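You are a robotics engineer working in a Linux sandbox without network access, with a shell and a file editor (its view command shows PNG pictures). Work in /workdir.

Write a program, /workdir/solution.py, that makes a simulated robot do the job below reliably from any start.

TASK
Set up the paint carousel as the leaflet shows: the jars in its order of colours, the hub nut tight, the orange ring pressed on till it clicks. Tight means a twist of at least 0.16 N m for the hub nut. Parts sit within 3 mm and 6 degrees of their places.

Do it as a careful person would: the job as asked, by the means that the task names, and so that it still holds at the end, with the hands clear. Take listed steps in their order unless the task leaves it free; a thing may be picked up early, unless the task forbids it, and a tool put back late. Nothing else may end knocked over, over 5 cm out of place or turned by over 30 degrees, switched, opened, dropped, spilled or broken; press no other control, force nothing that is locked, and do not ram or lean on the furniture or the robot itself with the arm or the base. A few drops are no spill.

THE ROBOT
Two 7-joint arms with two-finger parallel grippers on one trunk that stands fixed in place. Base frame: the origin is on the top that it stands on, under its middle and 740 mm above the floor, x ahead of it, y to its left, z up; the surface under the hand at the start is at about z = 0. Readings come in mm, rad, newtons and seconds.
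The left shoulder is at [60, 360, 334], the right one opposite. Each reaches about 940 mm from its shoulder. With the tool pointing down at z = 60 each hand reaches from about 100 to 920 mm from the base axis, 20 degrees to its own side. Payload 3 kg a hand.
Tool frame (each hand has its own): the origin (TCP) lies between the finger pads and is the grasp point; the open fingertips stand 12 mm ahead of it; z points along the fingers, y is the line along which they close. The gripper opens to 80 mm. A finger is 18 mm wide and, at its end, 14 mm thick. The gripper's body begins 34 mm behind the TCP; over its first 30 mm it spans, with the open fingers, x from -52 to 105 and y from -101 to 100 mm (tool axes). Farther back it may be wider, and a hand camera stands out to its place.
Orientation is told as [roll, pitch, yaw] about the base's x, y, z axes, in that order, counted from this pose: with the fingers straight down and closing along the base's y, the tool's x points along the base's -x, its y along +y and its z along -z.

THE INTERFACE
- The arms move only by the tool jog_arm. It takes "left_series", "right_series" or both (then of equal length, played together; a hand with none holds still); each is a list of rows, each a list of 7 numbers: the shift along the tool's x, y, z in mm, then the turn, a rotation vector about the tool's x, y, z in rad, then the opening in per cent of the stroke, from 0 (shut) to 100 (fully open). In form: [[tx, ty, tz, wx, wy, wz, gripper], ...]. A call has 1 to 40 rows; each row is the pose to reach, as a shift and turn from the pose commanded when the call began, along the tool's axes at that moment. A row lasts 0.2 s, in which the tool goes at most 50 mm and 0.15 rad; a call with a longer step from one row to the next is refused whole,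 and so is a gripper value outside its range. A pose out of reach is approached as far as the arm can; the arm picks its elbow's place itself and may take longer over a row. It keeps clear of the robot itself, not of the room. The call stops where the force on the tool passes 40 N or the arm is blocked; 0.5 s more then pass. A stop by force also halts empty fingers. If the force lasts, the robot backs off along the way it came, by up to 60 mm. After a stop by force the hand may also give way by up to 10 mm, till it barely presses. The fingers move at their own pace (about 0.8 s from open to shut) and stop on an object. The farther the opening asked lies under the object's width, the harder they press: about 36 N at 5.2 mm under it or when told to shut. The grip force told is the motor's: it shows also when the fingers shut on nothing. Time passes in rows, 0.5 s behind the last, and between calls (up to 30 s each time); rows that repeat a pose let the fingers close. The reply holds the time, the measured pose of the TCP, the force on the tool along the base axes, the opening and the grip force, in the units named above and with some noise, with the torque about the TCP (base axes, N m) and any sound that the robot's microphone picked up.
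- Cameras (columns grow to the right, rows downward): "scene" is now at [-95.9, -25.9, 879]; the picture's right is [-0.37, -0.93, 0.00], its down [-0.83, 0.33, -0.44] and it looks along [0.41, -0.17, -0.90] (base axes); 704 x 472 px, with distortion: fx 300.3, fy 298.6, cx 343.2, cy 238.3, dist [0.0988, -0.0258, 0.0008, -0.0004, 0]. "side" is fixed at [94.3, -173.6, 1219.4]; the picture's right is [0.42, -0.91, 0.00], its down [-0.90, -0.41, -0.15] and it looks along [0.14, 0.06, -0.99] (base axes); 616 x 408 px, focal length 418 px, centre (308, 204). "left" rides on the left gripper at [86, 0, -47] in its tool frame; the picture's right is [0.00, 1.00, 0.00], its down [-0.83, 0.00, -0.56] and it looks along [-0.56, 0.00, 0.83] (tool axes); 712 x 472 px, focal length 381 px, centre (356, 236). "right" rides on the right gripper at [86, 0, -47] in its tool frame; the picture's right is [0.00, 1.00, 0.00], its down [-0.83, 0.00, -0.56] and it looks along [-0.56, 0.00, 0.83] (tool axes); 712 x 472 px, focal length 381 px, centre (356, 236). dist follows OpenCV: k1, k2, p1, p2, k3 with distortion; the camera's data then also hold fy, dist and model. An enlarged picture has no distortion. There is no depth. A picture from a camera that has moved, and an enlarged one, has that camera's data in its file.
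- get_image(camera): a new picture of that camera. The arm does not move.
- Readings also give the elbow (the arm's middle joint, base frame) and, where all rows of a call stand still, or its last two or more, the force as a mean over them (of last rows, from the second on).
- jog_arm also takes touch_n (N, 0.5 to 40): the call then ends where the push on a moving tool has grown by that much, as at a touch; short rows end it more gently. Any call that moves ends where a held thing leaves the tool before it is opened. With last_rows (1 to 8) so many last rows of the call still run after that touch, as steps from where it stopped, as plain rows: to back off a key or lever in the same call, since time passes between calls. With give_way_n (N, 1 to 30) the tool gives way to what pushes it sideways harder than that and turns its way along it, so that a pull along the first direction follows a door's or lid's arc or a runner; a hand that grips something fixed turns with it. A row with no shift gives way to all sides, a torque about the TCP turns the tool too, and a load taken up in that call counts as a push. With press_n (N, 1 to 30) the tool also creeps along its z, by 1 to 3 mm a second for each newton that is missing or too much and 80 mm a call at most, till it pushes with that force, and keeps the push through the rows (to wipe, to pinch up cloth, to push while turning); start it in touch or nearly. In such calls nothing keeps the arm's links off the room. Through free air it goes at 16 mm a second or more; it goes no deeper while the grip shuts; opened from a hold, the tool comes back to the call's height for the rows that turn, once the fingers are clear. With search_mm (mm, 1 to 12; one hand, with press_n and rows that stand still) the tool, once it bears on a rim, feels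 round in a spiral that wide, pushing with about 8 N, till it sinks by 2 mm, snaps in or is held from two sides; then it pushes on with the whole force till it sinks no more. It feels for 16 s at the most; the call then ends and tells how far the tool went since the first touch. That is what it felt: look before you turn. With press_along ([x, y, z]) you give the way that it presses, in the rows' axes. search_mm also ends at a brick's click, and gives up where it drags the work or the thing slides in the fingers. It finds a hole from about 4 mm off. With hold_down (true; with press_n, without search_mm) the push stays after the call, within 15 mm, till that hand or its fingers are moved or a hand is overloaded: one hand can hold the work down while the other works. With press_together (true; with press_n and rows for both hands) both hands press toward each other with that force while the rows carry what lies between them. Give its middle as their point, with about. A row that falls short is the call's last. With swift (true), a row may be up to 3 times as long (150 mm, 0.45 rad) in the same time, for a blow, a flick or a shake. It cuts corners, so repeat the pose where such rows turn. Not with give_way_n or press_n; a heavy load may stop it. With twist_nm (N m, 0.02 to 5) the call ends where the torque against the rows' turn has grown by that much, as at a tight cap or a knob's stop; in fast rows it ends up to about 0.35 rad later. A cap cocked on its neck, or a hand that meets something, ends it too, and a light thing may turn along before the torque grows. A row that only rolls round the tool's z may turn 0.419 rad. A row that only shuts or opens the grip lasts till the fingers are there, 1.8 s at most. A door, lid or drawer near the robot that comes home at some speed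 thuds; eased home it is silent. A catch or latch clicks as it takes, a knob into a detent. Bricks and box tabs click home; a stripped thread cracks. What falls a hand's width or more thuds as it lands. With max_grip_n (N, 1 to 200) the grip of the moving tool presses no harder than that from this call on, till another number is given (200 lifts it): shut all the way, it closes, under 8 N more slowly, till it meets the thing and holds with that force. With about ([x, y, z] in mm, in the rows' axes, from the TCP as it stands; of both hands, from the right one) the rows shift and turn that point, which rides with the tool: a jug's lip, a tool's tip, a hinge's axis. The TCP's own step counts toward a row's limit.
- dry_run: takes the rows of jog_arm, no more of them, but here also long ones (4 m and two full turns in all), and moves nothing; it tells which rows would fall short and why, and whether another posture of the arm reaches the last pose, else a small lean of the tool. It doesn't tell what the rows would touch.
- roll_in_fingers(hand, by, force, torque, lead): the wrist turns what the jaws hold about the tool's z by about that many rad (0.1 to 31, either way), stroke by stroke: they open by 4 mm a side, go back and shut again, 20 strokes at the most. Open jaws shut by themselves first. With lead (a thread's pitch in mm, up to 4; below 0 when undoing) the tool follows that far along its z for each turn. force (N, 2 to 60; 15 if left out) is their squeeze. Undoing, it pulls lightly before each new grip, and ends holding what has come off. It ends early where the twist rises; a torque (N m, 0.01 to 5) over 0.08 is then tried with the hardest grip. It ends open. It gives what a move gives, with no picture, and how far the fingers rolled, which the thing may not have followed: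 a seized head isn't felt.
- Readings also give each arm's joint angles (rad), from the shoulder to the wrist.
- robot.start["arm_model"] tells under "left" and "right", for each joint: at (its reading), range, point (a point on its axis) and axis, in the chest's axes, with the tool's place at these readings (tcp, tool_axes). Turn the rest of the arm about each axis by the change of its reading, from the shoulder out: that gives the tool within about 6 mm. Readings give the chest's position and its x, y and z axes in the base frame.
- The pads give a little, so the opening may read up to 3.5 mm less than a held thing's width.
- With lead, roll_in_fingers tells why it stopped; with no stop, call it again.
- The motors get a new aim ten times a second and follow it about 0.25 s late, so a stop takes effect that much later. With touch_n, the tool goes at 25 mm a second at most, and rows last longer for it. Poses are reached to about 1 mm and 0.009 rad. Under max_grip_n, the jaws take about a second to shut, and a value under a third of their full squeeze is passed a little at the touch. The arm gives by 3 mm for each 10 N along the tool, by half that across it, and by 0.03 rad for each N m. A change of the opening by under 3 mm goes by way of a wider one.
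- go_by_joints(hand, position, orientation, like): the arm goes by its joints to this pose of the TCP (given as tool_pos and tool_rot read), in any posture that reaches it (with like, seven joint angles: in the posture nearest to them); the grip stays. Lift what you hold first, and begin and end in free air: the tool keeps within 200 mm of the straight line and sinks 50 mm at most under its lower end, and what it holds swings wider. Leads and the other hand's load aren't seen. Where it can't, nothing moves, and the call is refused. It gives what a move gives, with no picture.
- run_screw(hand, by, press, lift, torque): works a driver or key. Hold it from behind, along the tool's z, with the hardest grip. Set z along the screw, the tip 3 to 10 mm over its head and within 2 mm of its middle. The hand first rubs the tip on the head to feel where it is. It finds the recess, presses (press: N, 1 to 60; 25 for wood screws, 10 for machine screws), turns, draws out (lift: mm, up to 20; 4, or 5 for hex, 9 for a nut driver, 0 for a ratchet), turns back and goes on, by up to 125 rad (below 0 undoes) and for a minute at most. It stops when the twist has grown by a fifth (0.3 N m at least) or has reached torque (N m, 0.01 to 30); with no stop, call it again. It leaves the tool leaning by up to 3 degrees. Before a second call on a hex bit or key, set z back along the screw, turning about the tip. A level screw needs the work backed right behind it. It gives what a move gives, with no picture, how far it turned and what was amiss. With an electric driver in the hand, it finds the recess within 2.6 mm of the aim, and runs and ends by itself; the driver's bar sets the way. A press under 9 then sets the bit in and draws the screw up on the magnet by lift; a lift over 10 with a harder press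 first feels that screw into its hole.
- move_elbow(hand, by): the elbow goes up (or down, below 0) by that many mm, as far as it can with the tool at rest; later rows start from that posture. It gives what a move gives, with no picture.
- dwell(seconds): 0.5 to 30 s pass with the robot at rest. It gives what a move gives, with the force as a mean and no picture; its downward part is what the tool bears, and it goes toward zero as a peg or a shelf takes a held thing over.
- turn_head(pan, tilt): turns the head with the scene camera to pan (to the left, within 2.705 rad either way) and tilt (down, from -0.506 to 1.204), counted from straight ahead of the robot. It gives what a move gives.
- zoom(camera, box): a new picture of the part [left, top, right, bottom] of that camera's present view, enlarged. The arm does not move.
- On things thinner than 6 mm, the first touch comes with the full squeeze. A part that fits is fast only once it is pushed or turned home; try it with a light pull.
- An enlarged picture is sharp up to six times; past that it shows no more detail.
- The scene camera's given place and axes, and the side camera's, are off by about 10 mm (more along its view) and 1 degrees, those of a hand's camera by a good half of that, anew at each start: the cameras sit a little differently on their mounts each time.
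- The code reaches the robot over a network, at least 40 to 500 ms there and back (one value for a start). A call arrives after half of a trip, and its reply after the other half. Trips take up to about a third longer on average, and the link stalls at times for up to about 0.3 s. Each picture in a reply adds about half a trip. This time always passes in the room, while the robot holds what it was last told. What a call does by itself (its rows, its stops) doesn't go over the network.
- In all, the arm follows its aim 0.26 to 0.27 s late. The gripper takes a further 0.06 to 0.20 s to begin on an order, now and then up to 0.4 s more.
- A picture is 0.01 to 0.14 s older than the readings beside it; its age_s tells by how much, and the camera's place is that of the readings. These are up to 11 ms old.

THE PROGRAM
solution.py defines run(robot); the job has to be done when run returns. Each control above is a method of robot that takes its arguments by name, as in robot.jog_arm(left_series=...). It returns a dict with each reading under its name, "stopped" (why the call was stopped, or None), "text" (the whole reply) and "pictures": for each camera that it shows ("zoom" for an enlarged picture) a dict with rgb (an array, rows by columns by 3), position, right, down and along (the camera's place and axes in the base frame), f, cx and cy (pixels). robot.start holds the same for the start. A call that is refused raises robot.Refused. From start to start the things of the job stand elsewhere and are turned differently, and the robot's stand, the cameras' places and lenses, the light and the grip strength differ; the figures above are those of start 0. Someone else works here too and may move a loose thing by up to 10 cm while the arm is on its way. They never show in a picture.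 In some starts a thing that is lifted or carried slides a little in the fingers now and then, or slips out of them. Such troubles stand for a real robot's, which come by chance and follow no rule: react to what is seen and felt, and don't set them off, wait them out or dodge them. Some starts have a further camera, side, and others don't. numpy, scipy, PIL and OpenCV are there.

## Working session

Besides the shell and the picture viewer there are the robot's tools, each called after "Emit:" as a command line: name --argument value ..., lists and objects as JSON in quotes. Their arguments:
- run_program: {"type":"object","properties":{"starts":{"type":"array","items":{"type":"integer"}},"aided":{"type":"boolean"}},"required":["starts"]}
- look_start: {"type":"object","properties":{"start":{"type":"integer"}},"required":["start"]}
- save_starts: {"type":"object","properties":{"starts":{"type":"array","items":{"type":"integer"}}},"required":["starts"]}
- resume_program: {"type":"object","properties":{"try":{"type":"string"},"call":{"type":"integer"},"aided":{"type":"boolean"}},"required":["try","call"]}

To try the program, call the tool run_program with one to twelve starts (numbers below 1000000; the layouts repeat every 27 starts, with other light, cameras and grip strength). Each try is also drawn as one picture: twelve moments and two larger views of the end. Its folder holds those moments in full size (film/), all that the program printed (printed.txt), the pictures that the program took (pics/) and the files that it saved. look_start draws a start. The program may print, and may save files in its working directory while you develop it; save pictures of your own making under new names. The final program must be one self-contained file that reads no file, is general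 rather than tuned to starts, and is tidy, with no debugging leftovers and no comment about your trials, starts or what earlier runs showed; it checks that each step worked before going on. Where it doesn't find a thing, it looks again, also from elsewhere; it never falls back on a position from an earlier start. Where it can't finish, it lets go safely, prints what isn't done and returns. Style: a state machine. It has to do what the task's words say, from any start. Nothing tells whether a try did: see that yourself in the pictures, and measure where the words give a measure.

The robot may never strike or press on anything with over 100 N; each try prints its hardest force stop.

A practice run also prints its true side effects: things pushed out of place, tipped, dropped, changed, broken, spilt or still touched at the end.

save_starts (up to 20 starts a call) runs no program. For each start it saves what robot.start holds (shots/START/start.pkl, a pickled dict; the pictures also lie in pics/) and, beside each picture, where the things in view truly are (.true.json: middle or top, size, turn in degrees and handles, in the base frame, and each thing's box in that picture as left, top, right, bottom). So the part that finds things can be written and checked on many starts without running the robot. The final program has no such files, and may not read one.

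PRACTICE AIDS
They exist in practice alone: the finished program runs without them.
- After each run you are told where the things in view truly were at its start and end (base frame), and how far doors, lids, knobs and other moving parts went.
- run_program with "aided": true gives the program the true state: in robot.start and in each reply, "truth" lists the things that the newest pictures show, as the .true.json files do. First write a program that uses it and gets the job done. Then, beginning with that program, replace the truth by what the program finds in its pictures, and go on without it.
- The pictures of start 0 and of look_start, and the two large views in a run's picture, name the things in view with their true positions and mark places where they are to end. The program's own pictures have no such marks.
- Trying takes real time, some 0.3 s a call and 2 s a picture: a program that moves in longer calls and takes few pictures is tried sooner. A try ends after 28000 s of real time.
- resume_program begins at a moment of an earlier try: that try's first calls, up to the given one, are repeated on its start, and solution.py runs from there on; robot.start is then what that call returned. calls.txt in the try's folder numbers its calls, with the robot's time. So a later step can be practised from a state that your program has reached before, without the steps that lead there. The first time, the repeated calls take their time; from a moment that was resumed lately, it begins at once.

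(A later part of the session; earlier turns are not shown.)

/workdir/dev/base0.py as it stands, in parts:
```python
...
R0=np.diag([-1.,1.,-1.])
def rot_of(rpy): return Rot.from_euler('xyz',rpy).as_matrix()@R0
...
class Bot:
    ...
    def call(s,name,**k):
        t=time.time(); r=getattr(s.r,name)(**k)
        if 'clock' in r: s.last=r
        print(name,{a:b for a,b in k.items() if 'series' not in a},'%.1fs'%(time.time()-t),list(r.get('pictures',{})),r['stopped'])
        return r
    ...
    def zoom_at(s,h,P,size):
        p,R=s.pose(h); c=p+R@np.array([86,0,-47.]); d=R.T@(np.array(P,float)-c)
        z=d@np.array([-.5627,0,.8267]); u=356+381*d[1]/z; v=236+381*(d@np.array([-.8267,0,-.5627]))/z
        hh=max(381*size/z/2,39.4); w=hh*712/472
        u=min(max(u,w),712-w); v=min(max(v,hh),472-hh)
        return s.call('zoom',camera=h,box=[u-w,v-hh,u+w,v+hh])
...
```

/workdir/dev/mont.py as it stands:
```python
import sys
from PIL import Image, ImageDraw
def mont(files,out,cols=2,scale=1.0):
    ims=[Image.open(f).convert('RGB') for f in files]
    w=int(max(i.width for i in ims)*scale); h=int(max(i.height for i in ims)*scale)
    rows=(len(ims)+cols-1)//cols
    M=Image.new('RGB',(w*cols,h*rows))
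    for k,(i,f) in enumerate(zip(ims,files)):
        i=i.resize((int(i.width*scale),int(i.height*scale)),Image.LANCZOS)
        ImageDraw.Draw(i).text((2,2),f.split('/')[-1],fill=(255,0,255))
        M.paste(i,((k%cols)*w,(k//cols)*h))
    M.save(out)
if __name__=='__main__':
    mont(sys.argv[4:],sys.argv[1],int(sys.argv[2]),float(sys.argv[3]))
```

```bash
cd /workdir; grep SKIP runs/004_start0/printed.txt | cut -c1-260; python3 - <<'EOF'
import pickle,json,numpy as np,re
exec(open('dev/base0.py').read())
np.set_printoptions(precision=2,suppress=True,linewidth=200)
L=pickle.load(open('runs/004_start0/log.pkl','rb'))
from PIL import Image
for i,e in enumerate(L):
    h=e['hand'];d=e['read'];c=e['pic']
    p=np.array(d[h+'_tool_pos']); R=rot_of(d[h+'_tool_rot'])
    Rc=np.array([c['right'],c['down'],c['along']]).T
    a=np.radians(34.24); Rn=np.array([[0,1,0],[-np.cos(a),0,-np.sin(a)],[-np.sin(a),0,np.cos(a)]]).T
    print(i,h,e['tag'],p,d[h+'_tool_rot'],(c['position']-p)-R@[86,0,-47],Rot.from_matrix(Rc@(R@Rn).T).as_rotvec()*1000)
    Image.fromarray(c['rgb']).save(f'v/l{i:02d}.png')
EOF
python3 dev/mont.py v/a.png 3 0.67 v/l0[0-9].png v/l1[0-1].png
```

```text
SKIP right [315, -150, 65] 230 -1.5 -0.6 right hand would fall short: row 9 (row 9: the arm would meet the robot's body; short by 9.0 mm and 0.052 rad; another posture of the arm reaches the last pose)
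SKIP right [315, -150, 65] 230 -0.7 -0.6 right hand would fall short: row 11 (row 11: the arm would meet the robot's body; short by 6.0 mm and 0.035 rad; another posture of the arm reaches the last pose)
SKIP right [315, -150, 65] 230 0.7 -0.6 right hand would fall short: row 5, 6, 7, 8, 9, 10, 11, 12, 13, 14, 15, 16, 17, 18, 19 (row 5: the arm would meet the robot's body; short by 5.0 mm and 0.087 rad; no clear posture reaches the last pose from here; it does
SKIP right [315, -150, 65] 230 1.5 -0.7 right hand would fall short: row 7, 8, 9, 10, 11, 12, 13, 14, 15, 16, 17, 18, 19, 20, 21, 22, 23, 24 (row 7: the arm would meet the robot's body; short by 2.0 mm and 0.07 rad; another posture of the arm reaches the last 
SKIP left [325, -210, 25] 330 0 0 left hand would fall short: row 17, 18, 19 (row 17: the arm would meet the other arm; short by 27.0 mm and 0.0 rad; no clear posture reaches the last pose from here; it does with the tool turned by [-0.524, 0.0, 0.0] rad about
SKIP left [325, -210, 25] 300 -0.8 0.2 left hand would fall short: row 4, 5, 6, 7 (row 4: the arm would meet the other arm; short by 4.0 mm and 0.052 rad; no clear posture reaches the last pose from here; it does with the tool turned by [-0.175, 0.192, 0.052] 
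SKIP left [325, -210, 25] 300 -1.5 0.5 left hand would fall short: row 1, 2, 3, 4, 5, 6, 7 (row 1: the arm would meet the other arm; short by 8.0 mm and 0.087 rad; no clear posture reaches the last pose from here; it does with the tool turned by [-0.349, -0.34
SKIP left [325, -210, 25] 340 0 0.2 left hand would fall short: row 2, 3, 4, 5, 6, 7, 8, 9, 10, 11, 12, 13, 14, 15, 16, 17, 18 (row 2: the arm would meet the other arm; short by 7.0 mm and 0.14 rad; no clear posture reaches the last pose from here; it does wit
SKIP left [325, -210, 25] 300 0.8 0 left hand would fall short: row 2, 3, 4, 5, 6, 7, 8, 9, 10, 11, 12, 13, 14, 15, 16, 17, 18, 19, 20, 21, 22, 23, 24 (row 2: the arm would meet the other arm; short by 3.0 mm and 0.052 rad; no clear posture reaches the last po
0 right base [ 242.6 -209.3  225.1] [0.0, 0.0, 0.0] [ 0.2 -0.5  0.1] [-0.18  0.11 -0.77]
1 right base [ 348.4 -209.7  242.2] [0.007, 0.499, 0.005] [ 0.52 -0.31  0.18] [-1.07  0.53  0.2 ]
2 right base [ 296.3 -241.2  238.3] [-0.003, 0.203, 0.797] [0.15 0.27 0.33] [-0.82 -0.35 -0.12]
3 right base [ 318.9 -292.1  226.1] [0.002, 0.003, 1.499] [ 0.17 -0.16  0.14] [-0.8  -0.17 -0.17]
4 right base [ 366.6 -256.3  233.3] [0.0, 0.103, 2.299] [-0.32 -0.16  0.31] [-0.21 -1.21 -0.51]
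5 right base [ 326.8 -186.4  241.4] [0.0, 0.501, 1.503] [ 0.08 -0.16 -0.03] [-0.93  0.35 -0.95]
6 right base [ 267.7 -210.2  275.5] [0.0, 0.203, 0.004] [ 0.46 -0.3  -0.17] [-0.4  -0.82 -0.18]
7 right base [ 267.6 -150.6  226.7] [0.007, 0.002, -0.806] [ 0.52 -0.46  0.23] [-0.19  1.06 -0.06]
8 right base [ 321.3 -148.1  234.1] [0.0, 0.098, -1.499] [ 0.01 -0.48 -0.09] [0.03 0.75 0.28]
9 right base [ 325.5 -233.6  240.1] [-0.002, 0.5, -1.499] [-0.1  -0.81  0.32] [0.84 0.08 0.14]
10 right table [ 272.2 -625.6  144.5] [0.002, -0.297, 0.997] [-0.17 -0.33  0.13] [-0.38 -0.35 -0.94]
11 right table [ 260.4 -548.8  183.3] [0.004, -0.002, -0.002] [ 0.09 -0.28 -0.03] [-0.22  0.62 -1.06]
12 right table [ 346.3 -549.3  211.8] [-0.005, 0.496, -0.002] [ 0.47 -0.14 -0.26] [-0.98 -0.38  0.  ]
13 right table [ 288.3 -498.1  183.7] [0.004, 0.0, -0.997] [-0.16 -0.82  0.  ] [0.12 1.49 0.95]
14 left base [ 348.6 -209.8  241.9] [0.0, 0.502, 0.0] [ 1.37 -0.6   0.02] [-0.18  0.26 -0.41]
15 left base [ 319.7 -127.8  225.1] [0.002, 0.0, -1.501] [ 1.29 -0.68  0.4 ] [ 0.98 -0.43 -0.62]
16 left base [ 366.2 -163.1  233.7] [-0.002, 0.096, -2.299] [ 1.06 -0.67  0.27] [-1.35 -0.94 -0.37]
```

View /workdir/v/a.png

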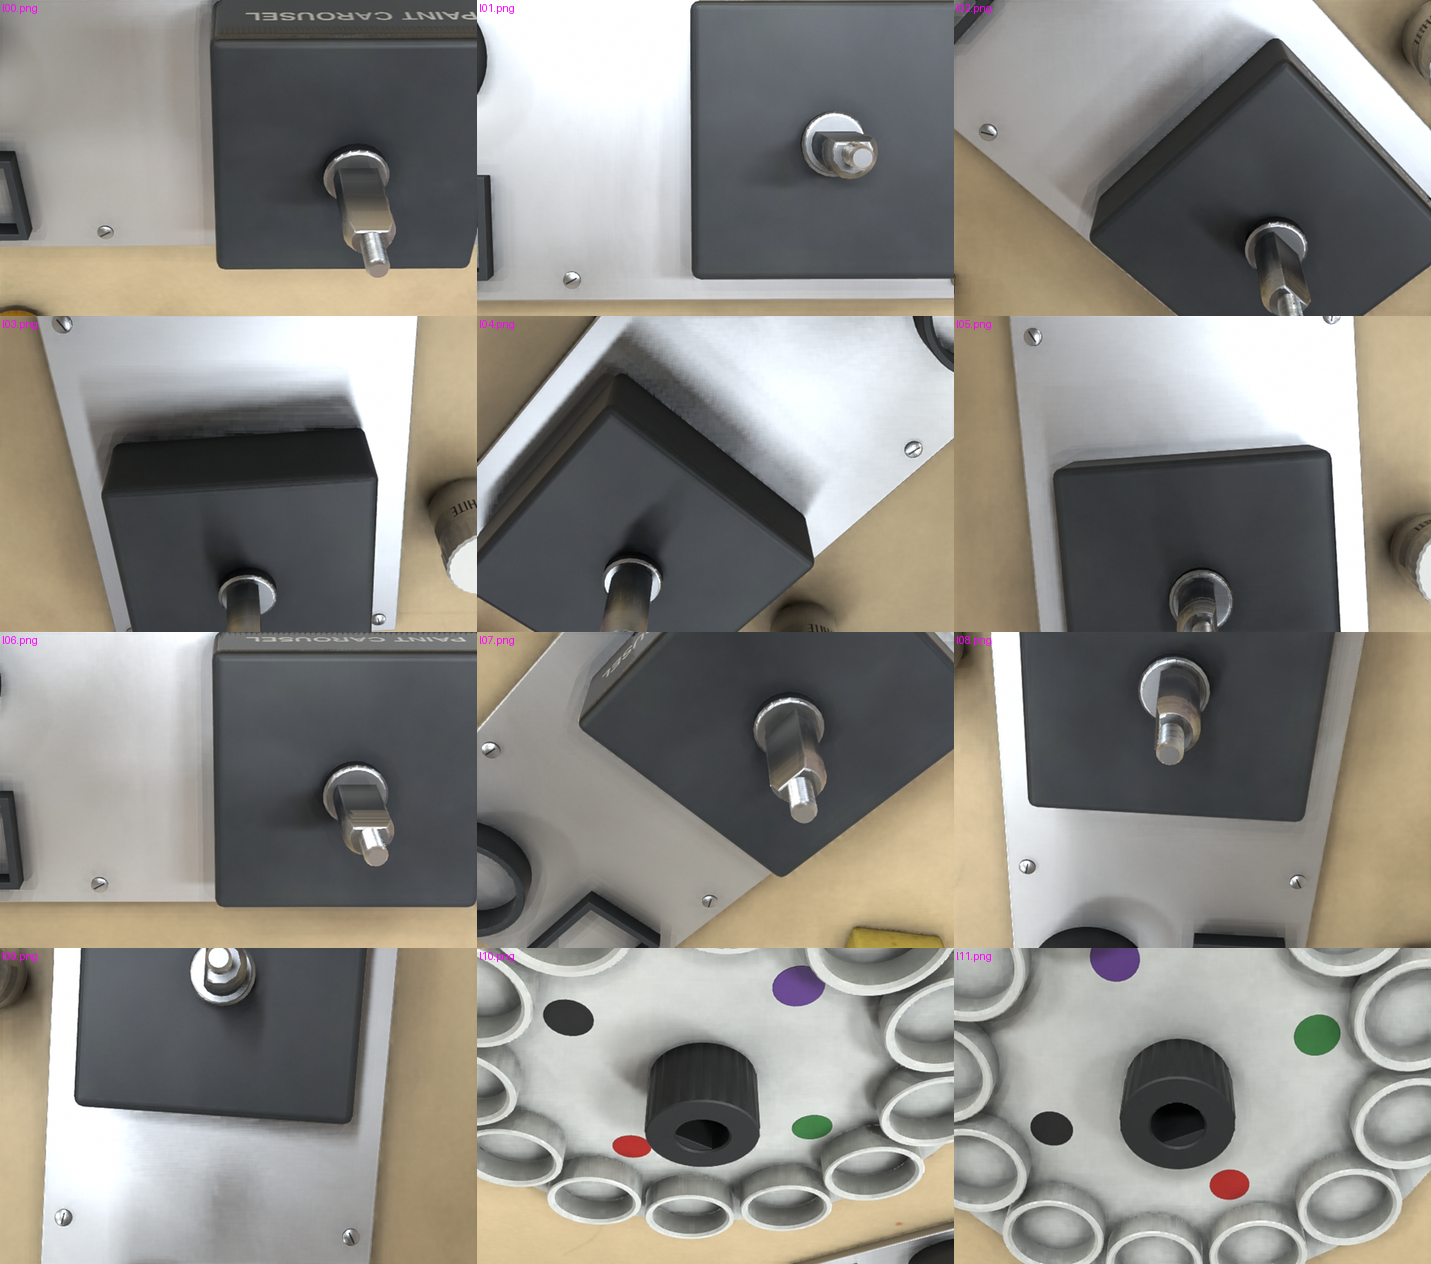

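```bash
cd /workdir; cat > dev/kin0.py <<'EOF'
def skew_rot(axis, q):
    K=np.array([[0,-axis[2],axis[1]],[axis[2],0,-axis[0]],[-axis[1],axis[0],0]])
    return np.eye(3)+np.sin(q)[:,None,None]*K+(1-np.cos(q))[:,None,None]*(K@K)
class Kin:
    def __init__(s,start,h):
        m=start['arm_model'][h]; c=np.array(start['chest position'])
        s.at=np.array(m['at']); s.lo,s.hi=np.array(m['range']).T
        s.pt=np.array(m['point'])+c; s.ax=np.array(m['axis'],float); s.ax/=np.linalg.norm(s.ax,axis=1)[:,None]
        s.tcp=np.array(m['tcp'])+c; s.Rt=np.array(m['tool_axes']).T; s.side=1 if h=='left' else -1
    def fk(s,q):
        q=np.atleast_2d(q); n=len(q); R=np.tile(np.eye(3),(n,1,1)); t=np.zeros((n,3)); P=[];A=[]
        for j in range(7):
            P.append(R@s.pt[j]+t); A.append(R@s.ax[j])
            R=R@skew_rot(s.ax[j],q[:,j]-s.at[j]); t=P[-1]-R@s.pt[j]
        return R@s.tcp+t,R@s.Rt,np.stack(P,1),np.stack(A,1)
    def ik(s,p,R,q3,q=None,it=25):
        p=np.atleast_2d(p).astype(float); R=R.reshape(-1,3,3); n=len(p)
        if q is None:
            az=-s.side*np.arctan2(p[:,1]-s.pt[0,1],p[:,0]-s.pt[0,0])
            q=np.tile([0,0.1,0,2.2,0,0.85,0.],(n,1)); q[:,0]=az-q3; q[:,2]=q3
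            _,R1,_,_=s.fk(q); D=R1.transpose(0,2,1)@R
            a=np.arctan2(D[:,1,0]-D[:,0,1],D[:,0,0]+D[:,1,1])*np.sign(s.ax[6]@s.Rt[:,2])
            mid=(s.lo[6]+s.hi[6])/2; q[:,6]=(a-mid+np.pi)%(2*np.pi)-np.pi+mid
        q=q.copy(); free=[0,1,3,4,5,6]
        for i in range(it):
            p1,R1,P,A=s.fk(q)
            e=np.concatenate([(p-p1)/300,Rot.from_matrix(R@R1.transpose(0,2,1)).as_rotvec()],1)
            J=np.concatenate([np.cross(A,p1[:,None]-P)/300,A],2)[:,free].transpose(0,2,1)
            d=np.linalg.solve(J.transpose(0,2,1)@J+1e-3*np.eye(6),(J.transpose(0,2,1)@e[:,:,None]))[:,:,0]
            d*=np.minimum(1,0.5/np.maximum(np.abs(d).max(1),1e-9))[:,None]
            q[:,free]+=d; q=np.clip(q,s.lo,s.hi)
        ok=(np.linalg.norm(e[:,:3],axis=1)*300<1)&(np.linalg.norm(e[:,3:],axis=1)<0.005)
        return q,ok
def jgo(b,h,p,rpy,q3s=(0,-.4,.4,-.8,.8,-1.2,1.2)):
    k=Kin(b.r.start,h); R=rot_of(rpy); n=len(q3s)
    q,ok=k.ik(np.tile(p,(n,1)),np.tile(R,(n,1,1)),np.array(q3s))
    for qi in q[ok]:
        try:
            t0=b.last['clock']
            r=b.call('go_by_joints',hand=h,position=[float(x) for x in p],orientation=[float(x) for x in rpy],like=[float(x) for x in qi])
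            print('  like',np.round(qi,2),'got',r[h+'_joint angles'],'err',np.round(np.array(r[h+'_tool_pos'])-p,1),'dt',round(r['clock']-t0,1))
            return r
        except b.r.Refused as e: print('  refused',np.round(qi,2),e)
    print('  NO WAY',h,p,rpy,ok)
def jview(b,h,P,dist,yaw,pitch=0,size=None,tag=''):
    R=rot_of([0,pitch,yaw]); c=np.array(P,float)-dist*(R@np.array([-.5627,0,.8267]))
    p=c-R@np.array([86,0,-47.])
    if jgo(b,h,p,[0,pitch,yaw]) is None: return
    rd=b.call('dwell',seconds=0.5)
    r=b.call('get_image',camera=h) if size is None else b.zoom_at(h,P,size)
    pic=list(r['pictures'].values())[0]
    b.log.append(dict(hand=h,tag=tag,pic=pic,truth=r.get('truth'),read={k:v for k,v in rd.items() if k not in('pictures','text')}))
    pickle.dump(b.log,open('log.pkl','wb'))
EOF
cat > dev/e3.py <<'EOF'
def run(robot):
    b=Bot(robot)
    r=jgo(b,'left',[250,700,350],[0,0,1.0]); print(r['text'])
    C=[325,-230,25]
    for yaw,pitch,d in [(0,0,320),(0,0.55,300),(0.8,0.2,320),(1.5,0,320),(2.3,0.1,320),(1.5,0.5,320),(-0.8,0,320),(-1.5,0.1,320)]:
        jview(b,'right',C,d,yaw,pitch,230,'base')
    S=[340,-160,70]
    for yaw,pitch,d in [(-1.5,-0.6,260),(1.5,-0.7,260),(0.5,-0.5,260)]:
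        jview(b,'right',S,d,yaw,pitch,110,'shaft')
    for yaw,pitch,d in [(1.0,-0.3,300),(0,0.55,300),(-1.0,0,300)]:
        jview(b,'right',[321,-549,15],d,yaw,pitch,250,'table')
    jgo(b,'right',[250,-700,350],[0,0,-1.0])
    b.call('get_image',camera='scene')
    for yaw,pitch,d in [(0,0,330),(0,0.5,300),(-0.8,0.2,300),(-1.5,0,300),(-2.3,0.1,300),(0.8,0,300)]:
        jview(b,'left',C,d,yaw,pitch,230,'base')
    for P,yaw,pitch,d,sz in [([0,0,60],-2.6,0,400,None),([0,0,60],-2.0,-0.3,400,None),([680,200,100],0,0,450,None),([680,0,100],-0.8,-0.2,480,None),([680,-100,100],0,-0.1,480,None)]:
        jview(b,'left',P,d,yaw,pitch,sz,'room')
EOF
cat dev/base0.py dev/kin0.py dev/e3.py > solution.py
```

```text
(no output)
```

Emit:
run_program --starts '[0]' --aided true

```text
start 0: the program ran to its end; ended at 93 s after 71 calls; force stops 0; side effects: none; picture: runs/005_start0/film.png
truly, at the start (base frame, mm): thrust bearing middle [94.0, -160.0, 6.0], turned 36.0 degrees; turntable middle [321.0, -549.0, 16.0], turned 112.0 degrees; red paint jar middle [86.0, 46.0, 21.0], turned 6.0 degrees; orange paint jar middle [241.0, 78.0, 21.0], turned -119.0 degrees; yellow paint jar middle [392.0, 331.0, 21.0], turned 142.0 degrees; green paint jar middle [301.0, 149.0, 21.0], turned 138.0 degrees; teal paint jar middle [438.0, 85.0, 21.0], turned 11.0 degrees; blue paint jar middle [361.0, 38.0, 21.0], turned -153.0 degrees; purple paint jar middle [325.0, -32.0, 21.0], turned -44.0 degrees; pink paint jar middle [482.0, -85.0, 21.0], turned -102.0 degrees; brown paint jar middle [170.0, 20.0, 21.0], turned 125.0 degrees; black paint jar middle [202.0, 152.0, 21.0], turned 160.0 degrees; grey paint jar middle [387.0, 245.0, 21.0], turned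 169.0 degrees; white paint jar middle [216.0, -163.0, 21.0], turned 16.0 degrees; rinse cup middle [512.0, 5.0, 28.0], turned -110.0 degrees; brush scrubber middle [419.0, -37.0, 24.0], turned 84.0 degrees
truly, at the end (base frame, mm): thrust bearing middle [94.0, -160.0, 6.0], turned 36.0 degrees; turntable middle [321.0, -549.0, 16.0], turned 112.0 degrees; red paint jar middle [86.0, 46.0, 21.0], turned 6.0 degrees; orange paint jar middle [241.0, 78.0, 21.0], turned -119.0 degrees; yellow paint jar middle [392.0, 331.0, 21.0], turned 142.0 degrees; green paint jar middle [301.0, 149.0, 21.0], turned 138.0 degrees; teal paint jar middle [438.0, 85.0, 21.0], turned 11.0 degrees; blue paint jar middle [361.0, 38.0, 21.0], turned -153.0 degrees; purple paint jar middle [325.0, -32.0, 21.0], turned -44.0 degrees; pink paint jar middle [482.0, -85.0, 21.0], turned -102.0 degrees; brown paint jar middle [170.0, 20.0, 21.0], turned 125.0 degrees; black paint jar middle [202.0, 152.0, 21.0], turned 160.0 degrees; grey paint jar middle [387.0, 245.0, 21.0], turned 169.0 degrees; white paint jar middle [216.0, -163.0, 21.0], turned 16.0 degrees; rinse cup middle [512.0, 5.0, 28.0], turned -110.0 degrees; brush scrubber middle [419.0, -37.0, 24.0], turned 84.0 degrees
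t found no way there; nothing moved
  refused [ 1.6   0.54 -0.4   1.63  0.24  1.02  1.92] it found no way there; nothing moved
  refused [ 1.9   0.67 -0.8   1.61  0.52  1.09  1.76] it found no way there; nothing moved
  refused [ 2.13  0.94 -1.2   1.57  0.9   1.27  1.58] it found no way there; nothing moved
  NO WAY left [ 267.3057174  -289.40425789  226.01      ] [0, 0, 0.8] [ True  True False  True False  True False]
go_by_joints {'hand': 'left', 'position': [119.1760878185532, 71.69593079292923, 343.68], 'orientation': [0.0, 0.0, -2.6], 'like': [1.3681755588392475, -0.848534189026645, 0.0, 2.7690363031442016, -3.8790642755438764e-05, 1.2210686978062808, -1.2317827581685499]} 1.6s [] None
  like [ 1.37 -0.85  0.    2.77 -0.    1.22 -1.23] got [1.353, -0.845, 0.014, 2.766, 0.01, 1.223, -1.239] err [ 0.2 -0.5  0.2] dt 4.1
dwell {'seconds': 0.5} 1.1s [] None
get_image {'camera': 'left'} 1.4s ['left'] None
  NO WAY left [ 90.17959007 197.04599916 289.90890489] [0, -0.3, -2.0] [False False False False False False False]
go_by_joints {'hand': 'left', 'position': [512.785, 200.0, 425.015], 'orientation': [0.0, 0.0, 0.0], 'like': [0.339842039254614, -0.2534375204981621, 0.0, 2.1085081941095845, 1.0651049209240524e-05, 1.2865001393998006, 0.33987290087820143]} 2.7s [] None
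  like [ 0.34 -0.25  0.    2.11  0.    1.29  0.34] got [0.365, -0.251, -0.023, 2.105, -0.007, 1.29, 0.349] err [0.7 0.1 0.2] dt 3.5
dwell {'seconds': 0.5} 1.0s [] None
get_image {'camera': 'left'} 1.1s ['left'] None
go_by_joints {'hand': 'left', 'position': [505.87623939404267, 179.28453761850093, 406.2687408720643], 'orientation': [0.0, -0.2, -0.8], 'like': [0.358422540472641, -0.34698585677366595, 0.0, 2.296909931521665, 0.10029498136020253, 1.0126658277795366, -0.4870718220469945]} 1.3s [] None
  like [ 0.36 -0.35  0.    2.3   0.1   1.01 -0.49] got [0.38, -0.347, -0.019, 2.297, 0.094, 1.012, -0.483] err [ 0.  -0.3  0.3] dt 2.4
dwell {'seconds': 0.5} 0.6s [] None
get_image {'camera': 'left'} 1.1s ['left'] None
go_by_joints {'hand': 'left', 'position': [461.9003867112497, -100.0, 429.68944440988344], 'orientation': [0.0, -0.1, 0.0], 'like': [0.8753007846611014, 0.11133746483381804, 0.0, 1.6930507131369965, -0.0801971076904086, 1.2738762215975206, 0.896400468355665]} 1.4s [] None
  like [ 0.88  0.11  0.    1.69 -0.08  1.27  0.9 ] got [0.724, 0.112, 0.161, 1.695, -0.101, 1.276, 0.911] err [-0.7  0.3  0. ] dt 3.1
dwell {'seconds': 0.5} 1.0s [] None
get_image {'camera': 'left'} 1.0s ['left'] None
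```

```bash
cd /workdir; grep -E '^  (like|refused|NO WAY)' runs/005_start0/printed.txt | cut -c1-170 | head -50; python3 - <<'EOF'
import pickle
from PIL import Image
L=pickle.load(open('runs/005_start0/log.pkl','rb'))
for i,e in enumerate(L):
    Image.fromarray(e['pic']['rgb']).save(f'v/l{i:02d}.png'); print(i,e['hand'],e['tag'],end='; ')
EOF
python3 dev/mont.py v/a.png 4 0.55 v/l0[0-9].png v/l1[0-9].png v/l2[0-3].png
```

```text
  like [-1.06 -0.5   0.    2.53 -0.    1.12 -0.06] got [-1.037, -0.503, -0.023, 2.525, -0.014, 1.119, -0.049] err [-0.3 -0.1 -0.3] dt 3.1
  NO WAY right [ 230.936 -230.     242.544] [0, 0, 0] [False False False False False False False]
  like [ 0.32 -0.21  0.    2.53  0.17  1.36  0.24] got [0.302, -0.213, 0.012, 2.529, 0.169, 1.358, 0.236] err [ 0.1 -0.3 -0.1] dt 1.3
  like [ 0.44 -0.79  0.    2.93 -0.08  1.19 -0.33] got [0.421, -0.789, 0.014, 2.932, -0.063, 1.185, -0.342] err [ 0.3 -0.3  0.2] dt 2.2
  like [ 0.47 -0.92 -0.4   3.04 -0.37  1.02 -1.08] got [0.536, -0.951, -0.482, 3.033, -0.449, 1.045, -1.026] err [-0.1  0.5  0.5] dt 2.2
  like [ 0.27 -0.64  0.    2.91 -0.12  0.83 -1.95] got [0.271, -0.637, 0.003, 2.906, -0.117, 0.834, -1.948] err [ 0.   0.1 -0.2] dt 2.5
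  like [ 0.72 -0.44  0.    2.69 -0.36  1.28 -0.61] got [0.717, -0.436, 0.0, 2.688, -0.36, 1.281, -0.607] err [-0.1  0.2  0.1] dt 3.1
  like [ 0.78 -0.78  0.    3.   -0.    0.92  1.58] got [0.787, -0.775, -0.01, 3.0, -0.009, 0.918, 1.585] err [ 0.1 -0.6 -0.2] dt 4.2
  like [ 0.63 -0.62  0.    2.89  0.12  0.81  2.05] got [0.616, -0.613, 0.012, 2.89, 0.124, 0.819, 2.049] err [0.3 0.  0.2] dt 1.9
  like [ 1.04  0.19  0.    2.24 -0.35  1.24 -3.54] got [0.97, 0.197, 0.066, 2.232, -0.354, 1.251, -3.534] err [-0.1  0.3 -0.1] dt 8.8
  like [-0.52 -0.43  0.4   3.02  1.12  1.   -2.53] got [-0.478, -0.422, 0.351, 3.025, 1.105, 0.986, -2.524] err [ 0.1 -0.6 -0. ] dt 3.7
  NO WAY right [ 222.89918511 -223.97246674  188.47265178] [0, -0.5, 0.5] [False False False False False False False]
  like [-1.11 -0.22  0.    2.73  0.35  0.82 -2.38] got [-1.049, -0.222, -0.066, 2.733, 0.337, 0.813, -2.374] err [-0.1  0.1 -0.3] dt 3.2
  like [-0.45 -0.14  0.    2.49 -0.24  1.31 -0.33] got [-0.445, -0.143, -0.007, 2.487, -0.236, 1.307, -0.33] err [ 0.4 -0.3 -0.2] dt 4.8
  NO WAY right [ 276.25756605 -479.31778775  216.01      ] [0, 0, -1.0] [False False False False False False False]
  like [-1.06 -0.5   0.    2.53 -0.    1.12 -0.06] got [-1.04, -0.504, -0.017, 2.527, -0.009, 1.115, -0.054] err [ 1.   0.5 -0.2] dt 3.1
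  refused [1.3  0.27 0.   1.92 0.   0.95 1.3 ] it found no way there; nothing moved
  refused [ 1.67  0.3  -0.4   1.92  0.14  0.95  1.2 ] it found no way there; nothing moved
  refused [ 0.92  0.3   0.4   1.92 -0.14  0.95  1.39] it found no way there; nothing moved
  refused [ 2.03  0.38 -0.8   1.91  0.33  0.98  1.08] it found no way there; nothing moved
  refused [ 0.56  0.38  0.8   1.91 -0.33  0.98  1.51] it found no way there; nothing moved
  refused [ 2.34  0.62 -1.2   1.88  0.66  1.1   0.88] it found no way there; nothing moved
  refused [ 0.26  0.62  1.2   1.88 -0.66  1.1   1.72] it found no way there; nothing moved
  NO WAY left [ 225.309 -230.     250.811] [0, 0, 0] [ True  True  True  True  True  True  True]
  like [1.   0.59 0.   1.46 0.42 1.4  0.86] got [0.974, 0.585, 0.033, 1.461, 0.403, 1.395, 0.871] err [-0.4 -0.3 -0. ] dt 6.2
  like [1.15 0.38 0.   1.77 0.07 1.19 0.32] got [1.143, 0.377, 0.012, 1.766, 0.065, 1.185, 0.321] err [ 0.  -0.2  0.3] dt 2.0
  like [ 1.1   0.19  0.    2.11  0.    0.84 -0.4 ] got [1.03, 0.192, 0.07, 2.112, -0.016, 0.836, -0.391] err [ 0.3 -0.4 -0.3] dt 2.3
  like [ 1.08  0.35  0.    1.86 -0.11  0.98 -1.16] got [1.04, 0.347, 0.042, 1.855, -0.131, 0.979, -1.147] err [ 0.1 -0.2  0.1] dt 2.3
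  refused [1.26 0.51 0.   1.63 0.   1.   2.06] it found no way there; nothing moved
  refused [ 1.6   0.54 -0.4   1.63  0.24  1.02  1.92] it found no way there; nothing moved
  refused [ 1.9   0.67 -0.8   1.61  0.52  1.09  1.76] it found no way there; nothing moved
  refused [ 2.13  0.94 -1.2   1.57  0.9   1.27  1.58] it found no way there; nothing moved
  NO WAY left [ 267.3057174  -289.40425789  226.01      ] [0, 0, 0.8] [ True  True False  True False  True False]
  like [ 1.37 -0.85  0.    2.77 -0.    1.22 -1.23] got [1.353, -0.845, 0.014, 2.766, 0.01, 1.223, -1.239] err [ 0.2 -0.5  0.2] dt 4.1
  NO WAY left [ 90.17959007 197.04599916 289.90890489] [0, -0.3, -2.0] [False False False False False False False]
  like [ 0.34 -0.25  0.    2.11  0.    1.29  0.34] got [0.365, -0.251, -0.023, 2.105, -0.007, 1.29, 0.349] err [0.7 0.1 0.2] dt 3.5
  like [ 0.36 -0.35  0.    2.3   0.1   1.01 -0.49] got [0.38, -0.347, -0.019, 2.297, 0.094, 1.012, -0.483] err [ 0.  -0.3  0.3] dt 2.4
  like [ 0.88  0.11  0.    1.69 -0.08  1.27  0.9 ] got [0.724, 0.112, 0.161, 1.695, -0.101, 1.276, 0.911] err [-0.7  0.3  0. ] dt 3.1
0 right base; 1 right base; 2 right base; 3 right base; 4 right base; 5 right base; 6 right base; 7 right shaft; 8 right shaft; 9 right table; 10 right table; 11 left base; 12 left base; 13 left base; 14 left base; 15 left room; 16 left room; 17 left room; 18 left room; Traceback (most recent call last):
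  File "/workdir/dev/mont.py", line 14, in <module>
    mont(sys.argv[4:],sys.argv[1],int(sys.argv[2]),float(sys.argv[3]))
    ~~~~^^^^^^^^^^^^^^^^^^^^^^^^^^^^^^^^^^^^^^^^^^^^^^^^^^^^^^^^^^^^^^
  File "/workdir/dev/mont.py", line 4, in mont
    ims=[Image.open(f).convert('RGB') for f in files]
         ~~~~~~~~~~^^^
    fp = builtins.open(filename, "rb")
FileNotFoundError: [Errno 2] No such file or directory: 'v/l2[0-3].png'
```

View /workdir/v/a.png

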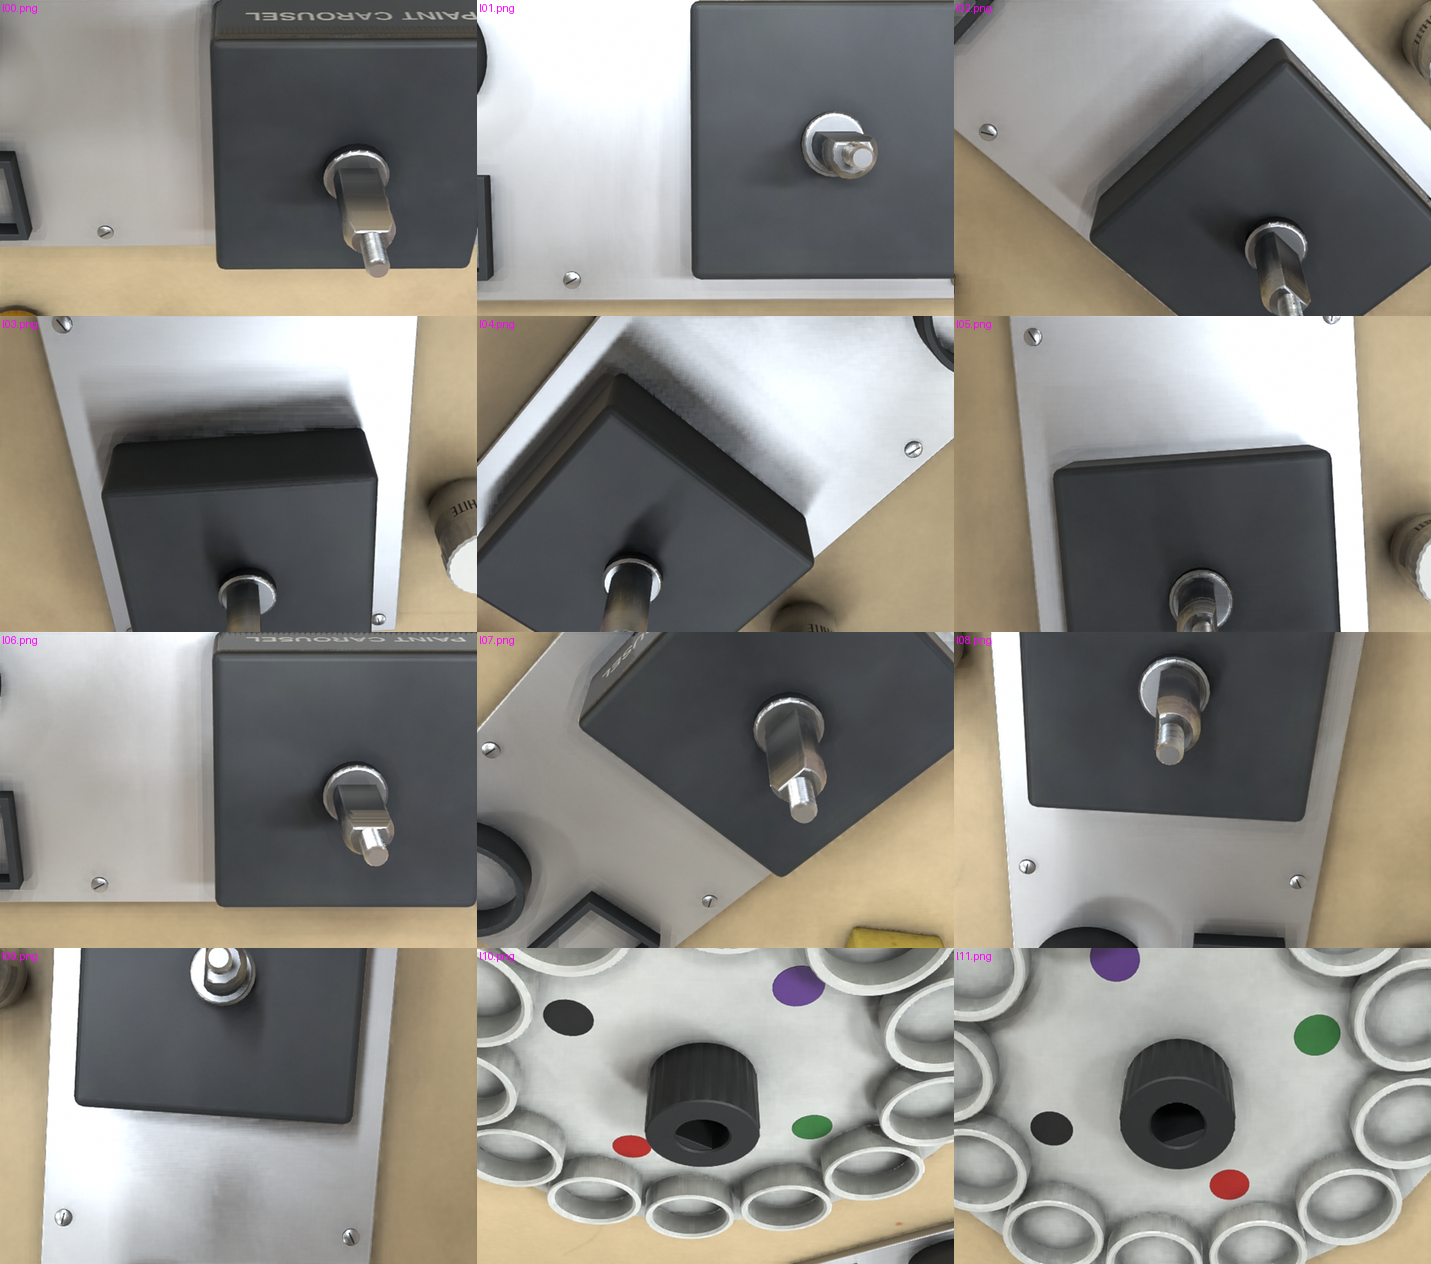

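```bash
cd /workdir; python3 dev/mont.py v/a.png 3 0.67 v/l00.png v/l02.png v/l07.png v/l08.png v/l10.png v/l15.png v/l16.png v/l17.png $(ls runs/005_start0/pics/*_scene.png | tail -1)
```

```text
(no output)
```

View /workdir/v/a.png

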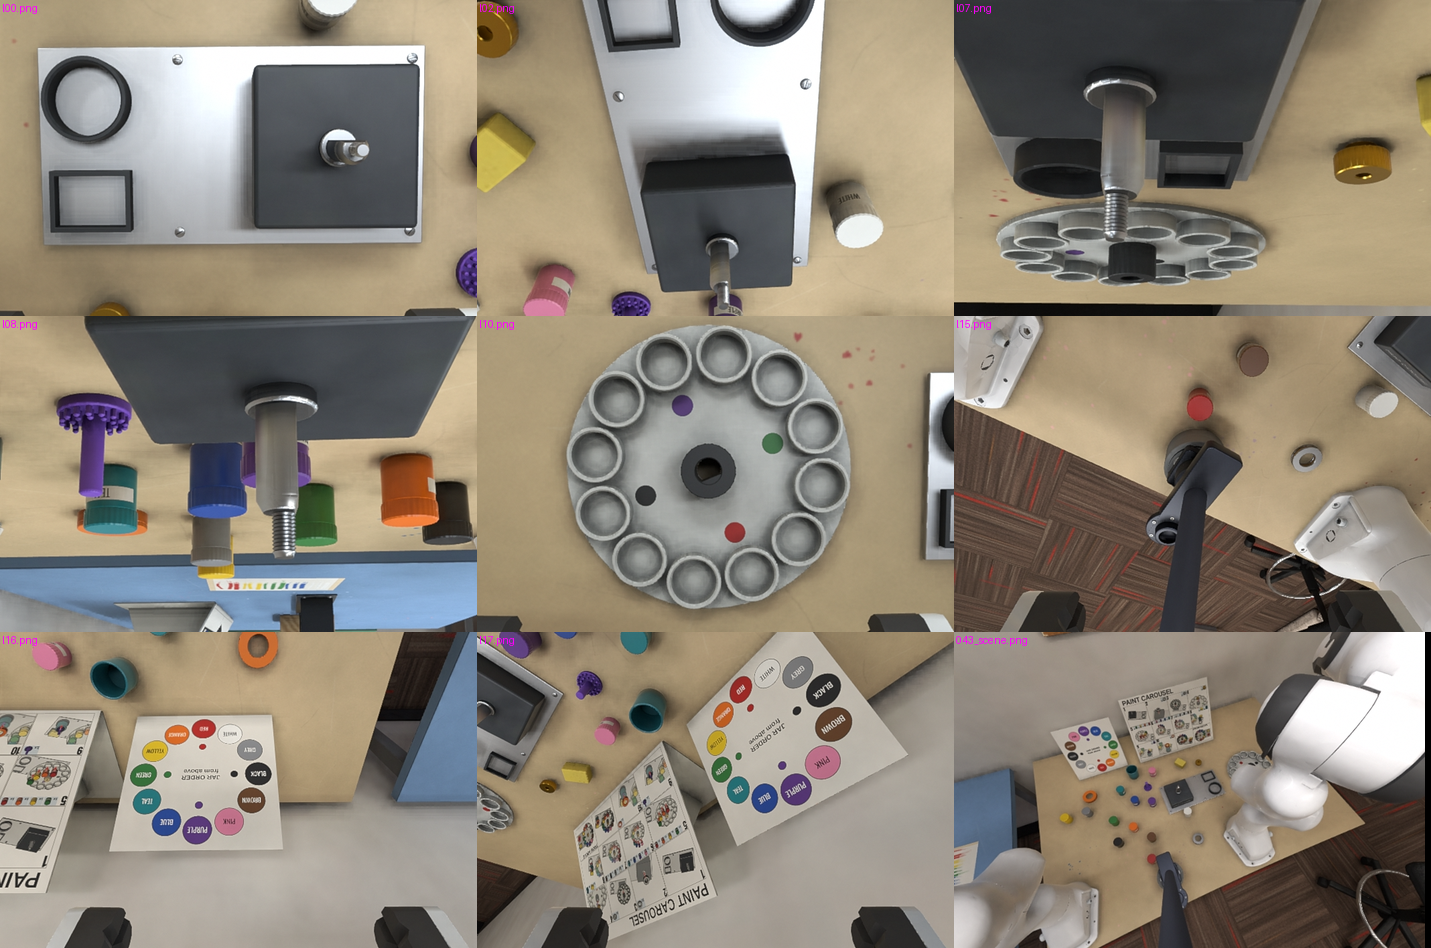

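```bash
cd /workdir; cat > dev/vis0.py <<'EOF'
import numpy as np, cv2, pickle
from scipy.spatial.transform import Rotation as Rot
from scipy.optimize import least_squares
from PIL import Image
np.set_printoptions(precision=2,suppress=True,linewidth=200)
class View:
    def __init__(s,pic,mount=np.zeros(6)):
        s.rgb=pic['rgb']; s.img=cv2.GaussianBlur(pic['rgb'].astype(np.float32),(0,0),0.7)
        s.R0=Rot.from_matrix(np.array([pic['right'],pic['down'],pic['along']]).T).as_matrix(); s.p0=np.array(pic['position'],float)
        s.f=pic['f']; s.c=np.array([pic['cx'],pic['cy']])-0.5; s.set(mount)
    def set(s,m):
        s.R=s.R0@Rot.from_rotvec(m[3:]).as_matrix(); s.p=s.p0+s.R0@m[:3]; return s
    def project(s,P):
        d=(np.asarray(P,float)-s.p)@s.R; return d[...,:2]/d[...,2:]*s.f+s.c
    def ray(s,uv):
        uv=np.asarray(uv,float); return np.concatenate([(uv-s.c)/s.f,np.ones(uv.shape[:-1]+(1,))],-1)@s.R.T
    def on_plane(s,uv,z):
        d=s.ray(uv); return s.p+d*((z-s.p[2])/d[...,2:])
    def sample(s,uv):
        return cv2.remap(s.img,uv[...,0].astype(np.float32),uv[...,1].astype(np.float32),cv2.INTER_LINEAR,borderMode=cv2.BORDER_REPLICATE)
    def edges(s,P,T,reach):
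        u=s.project(P); t=s.project(P+T*0.1)-u; t/=np.linalg.norm(t,axis=1,keepdims=True); n=t[:,::-1]*[1,-1]
        o=np.arange(-reach-1,reach+1.01,0.5)
        pr=sum(s.sample(u[:,None]+o[None,:,None]*n[:,None]+k*t[:,None]) for k in(-1.5,0,1.5))/3
        g=np.linalg.norm(pr[:,2:]-pr[:,:-2],axis=2); o=o[1:-1]
        i=np.clip((g*np.exp(-0.5*(o/reach)**2)).argmax(1),1,len(o)-2); k=np.arange(len(u))
        a,b,c=g[k,i-1],g[k,i],g[k,i+1]
        off=o[i]+0.5*np.clip(0.5*(a-c)/np.minimum(a-2*b+c,-1e-6),-1,1)
        h,w=s.img.shape[:2]; ok=(b>=a)&(b>=c)&(b>6)&(u[:,0]>3)&(u[:,0]<w-4)&(u[:,1]>3)&(u[:,1]<h-4)
        return u+off[:,None]*n,n,ok,b
def triang(vs,uvs):
    A=np.zeros((3,3));b=np.zeros(3)
    for v,uv in zip(vs,uvs):
        d=v.ray(uv); d/=np.linalg.norm(d); M=np.eye(3)-np.outer(d,d); A+=M; b+=M@v.p
    return np.linalg.solve(A,b)
EOF
python3 - <<'EOF'
exec(open('dev/vis0.py').read())
L=pickle.load(open('runs/005_start0/log.pkl','rb'))
V=[View(e['pic']) for e in L]
v=V[0]
f=lambda x,y,z: v.on_plane(np.array([x,y])/0.67,z)
print('plate',f(39,48,3),f(424,45,3),f(423,242,3),f(44,244,3))
print('ring',f(41,98,14),f(131,98,14),f(86,56,14),f(86,142,14), f(52,98,14))
print('rect',f(49,171,12),f(132,170,12),f(133,232,12),f(51,232,12),f(56,177,12))
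for z in (35,40,45): print('block',f(252,66,z),f(420,66,z),f(420,228,z),f(254,228,z))
print('stud',triang([V[0],V[2],V[7],V[8]],np.array([[363,150],[724-477,310],[1115-954,238],[285,555-316]])/0.67))
print('collar',triang([V[0],V[2],V[7],V[8]],np.array([[338,148],[722-477,247],[1120-954,93],[281,405-316]])/0.67))
print('screw',triang([V[0],V[2]],np.array([[177,60],[806-477,84]])/0.67),triang([V[0],V[2]],np.array([[180,232],[618-477,97]])/0.67))
EOF
```

```text
plate [ 241.14 -383.88    3.  ] [239.76 -87.21   3.  ] [393.12 -85.11   3.  ] [ 393.97 -383.87    3.  ]
ring [ 280.56 -378.09   14.  ] [ 280.76 -310.66   14.  ] [ 249.54 -343.74   14.  ] [ 313.58 -345.04   14.  ] [ 280.58 -369.85   14.  ]
rect [ 335.55 -374.36   12.  ] [ 334.96 -311.24   12.  ] [ 382.54 -311.18   12.  ] [ 382.38 -373.98   12.  ] [ 340.14 -369.15   12.  ]
block [ 260.94 -220.75   35.  ] [ 261.29 -104.     35.  ] [ 374.93 -101.91   35.  ] [ 374.64 -219.46   35.  ]
block [ 261.8  -220.92   40.  ] [ 262.15 -106.18   40.  ] [ 373.83 -104.13   40.  ] [ 373.54 -219.65   40.  ]
block [ 262.67 -221.1    45.  ] [ 263.01 -108.37   45.  ] [ 372.73 -106.36   45.  ] [ 372.45 -219.85   45.  ]
stud [ 319.99 -160.77  100.14]
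collar [ 320.22 -162.15   45.87]
screw [ 255.38 -276.56    8.95] [ 387.07 -276.07    8.74]
```

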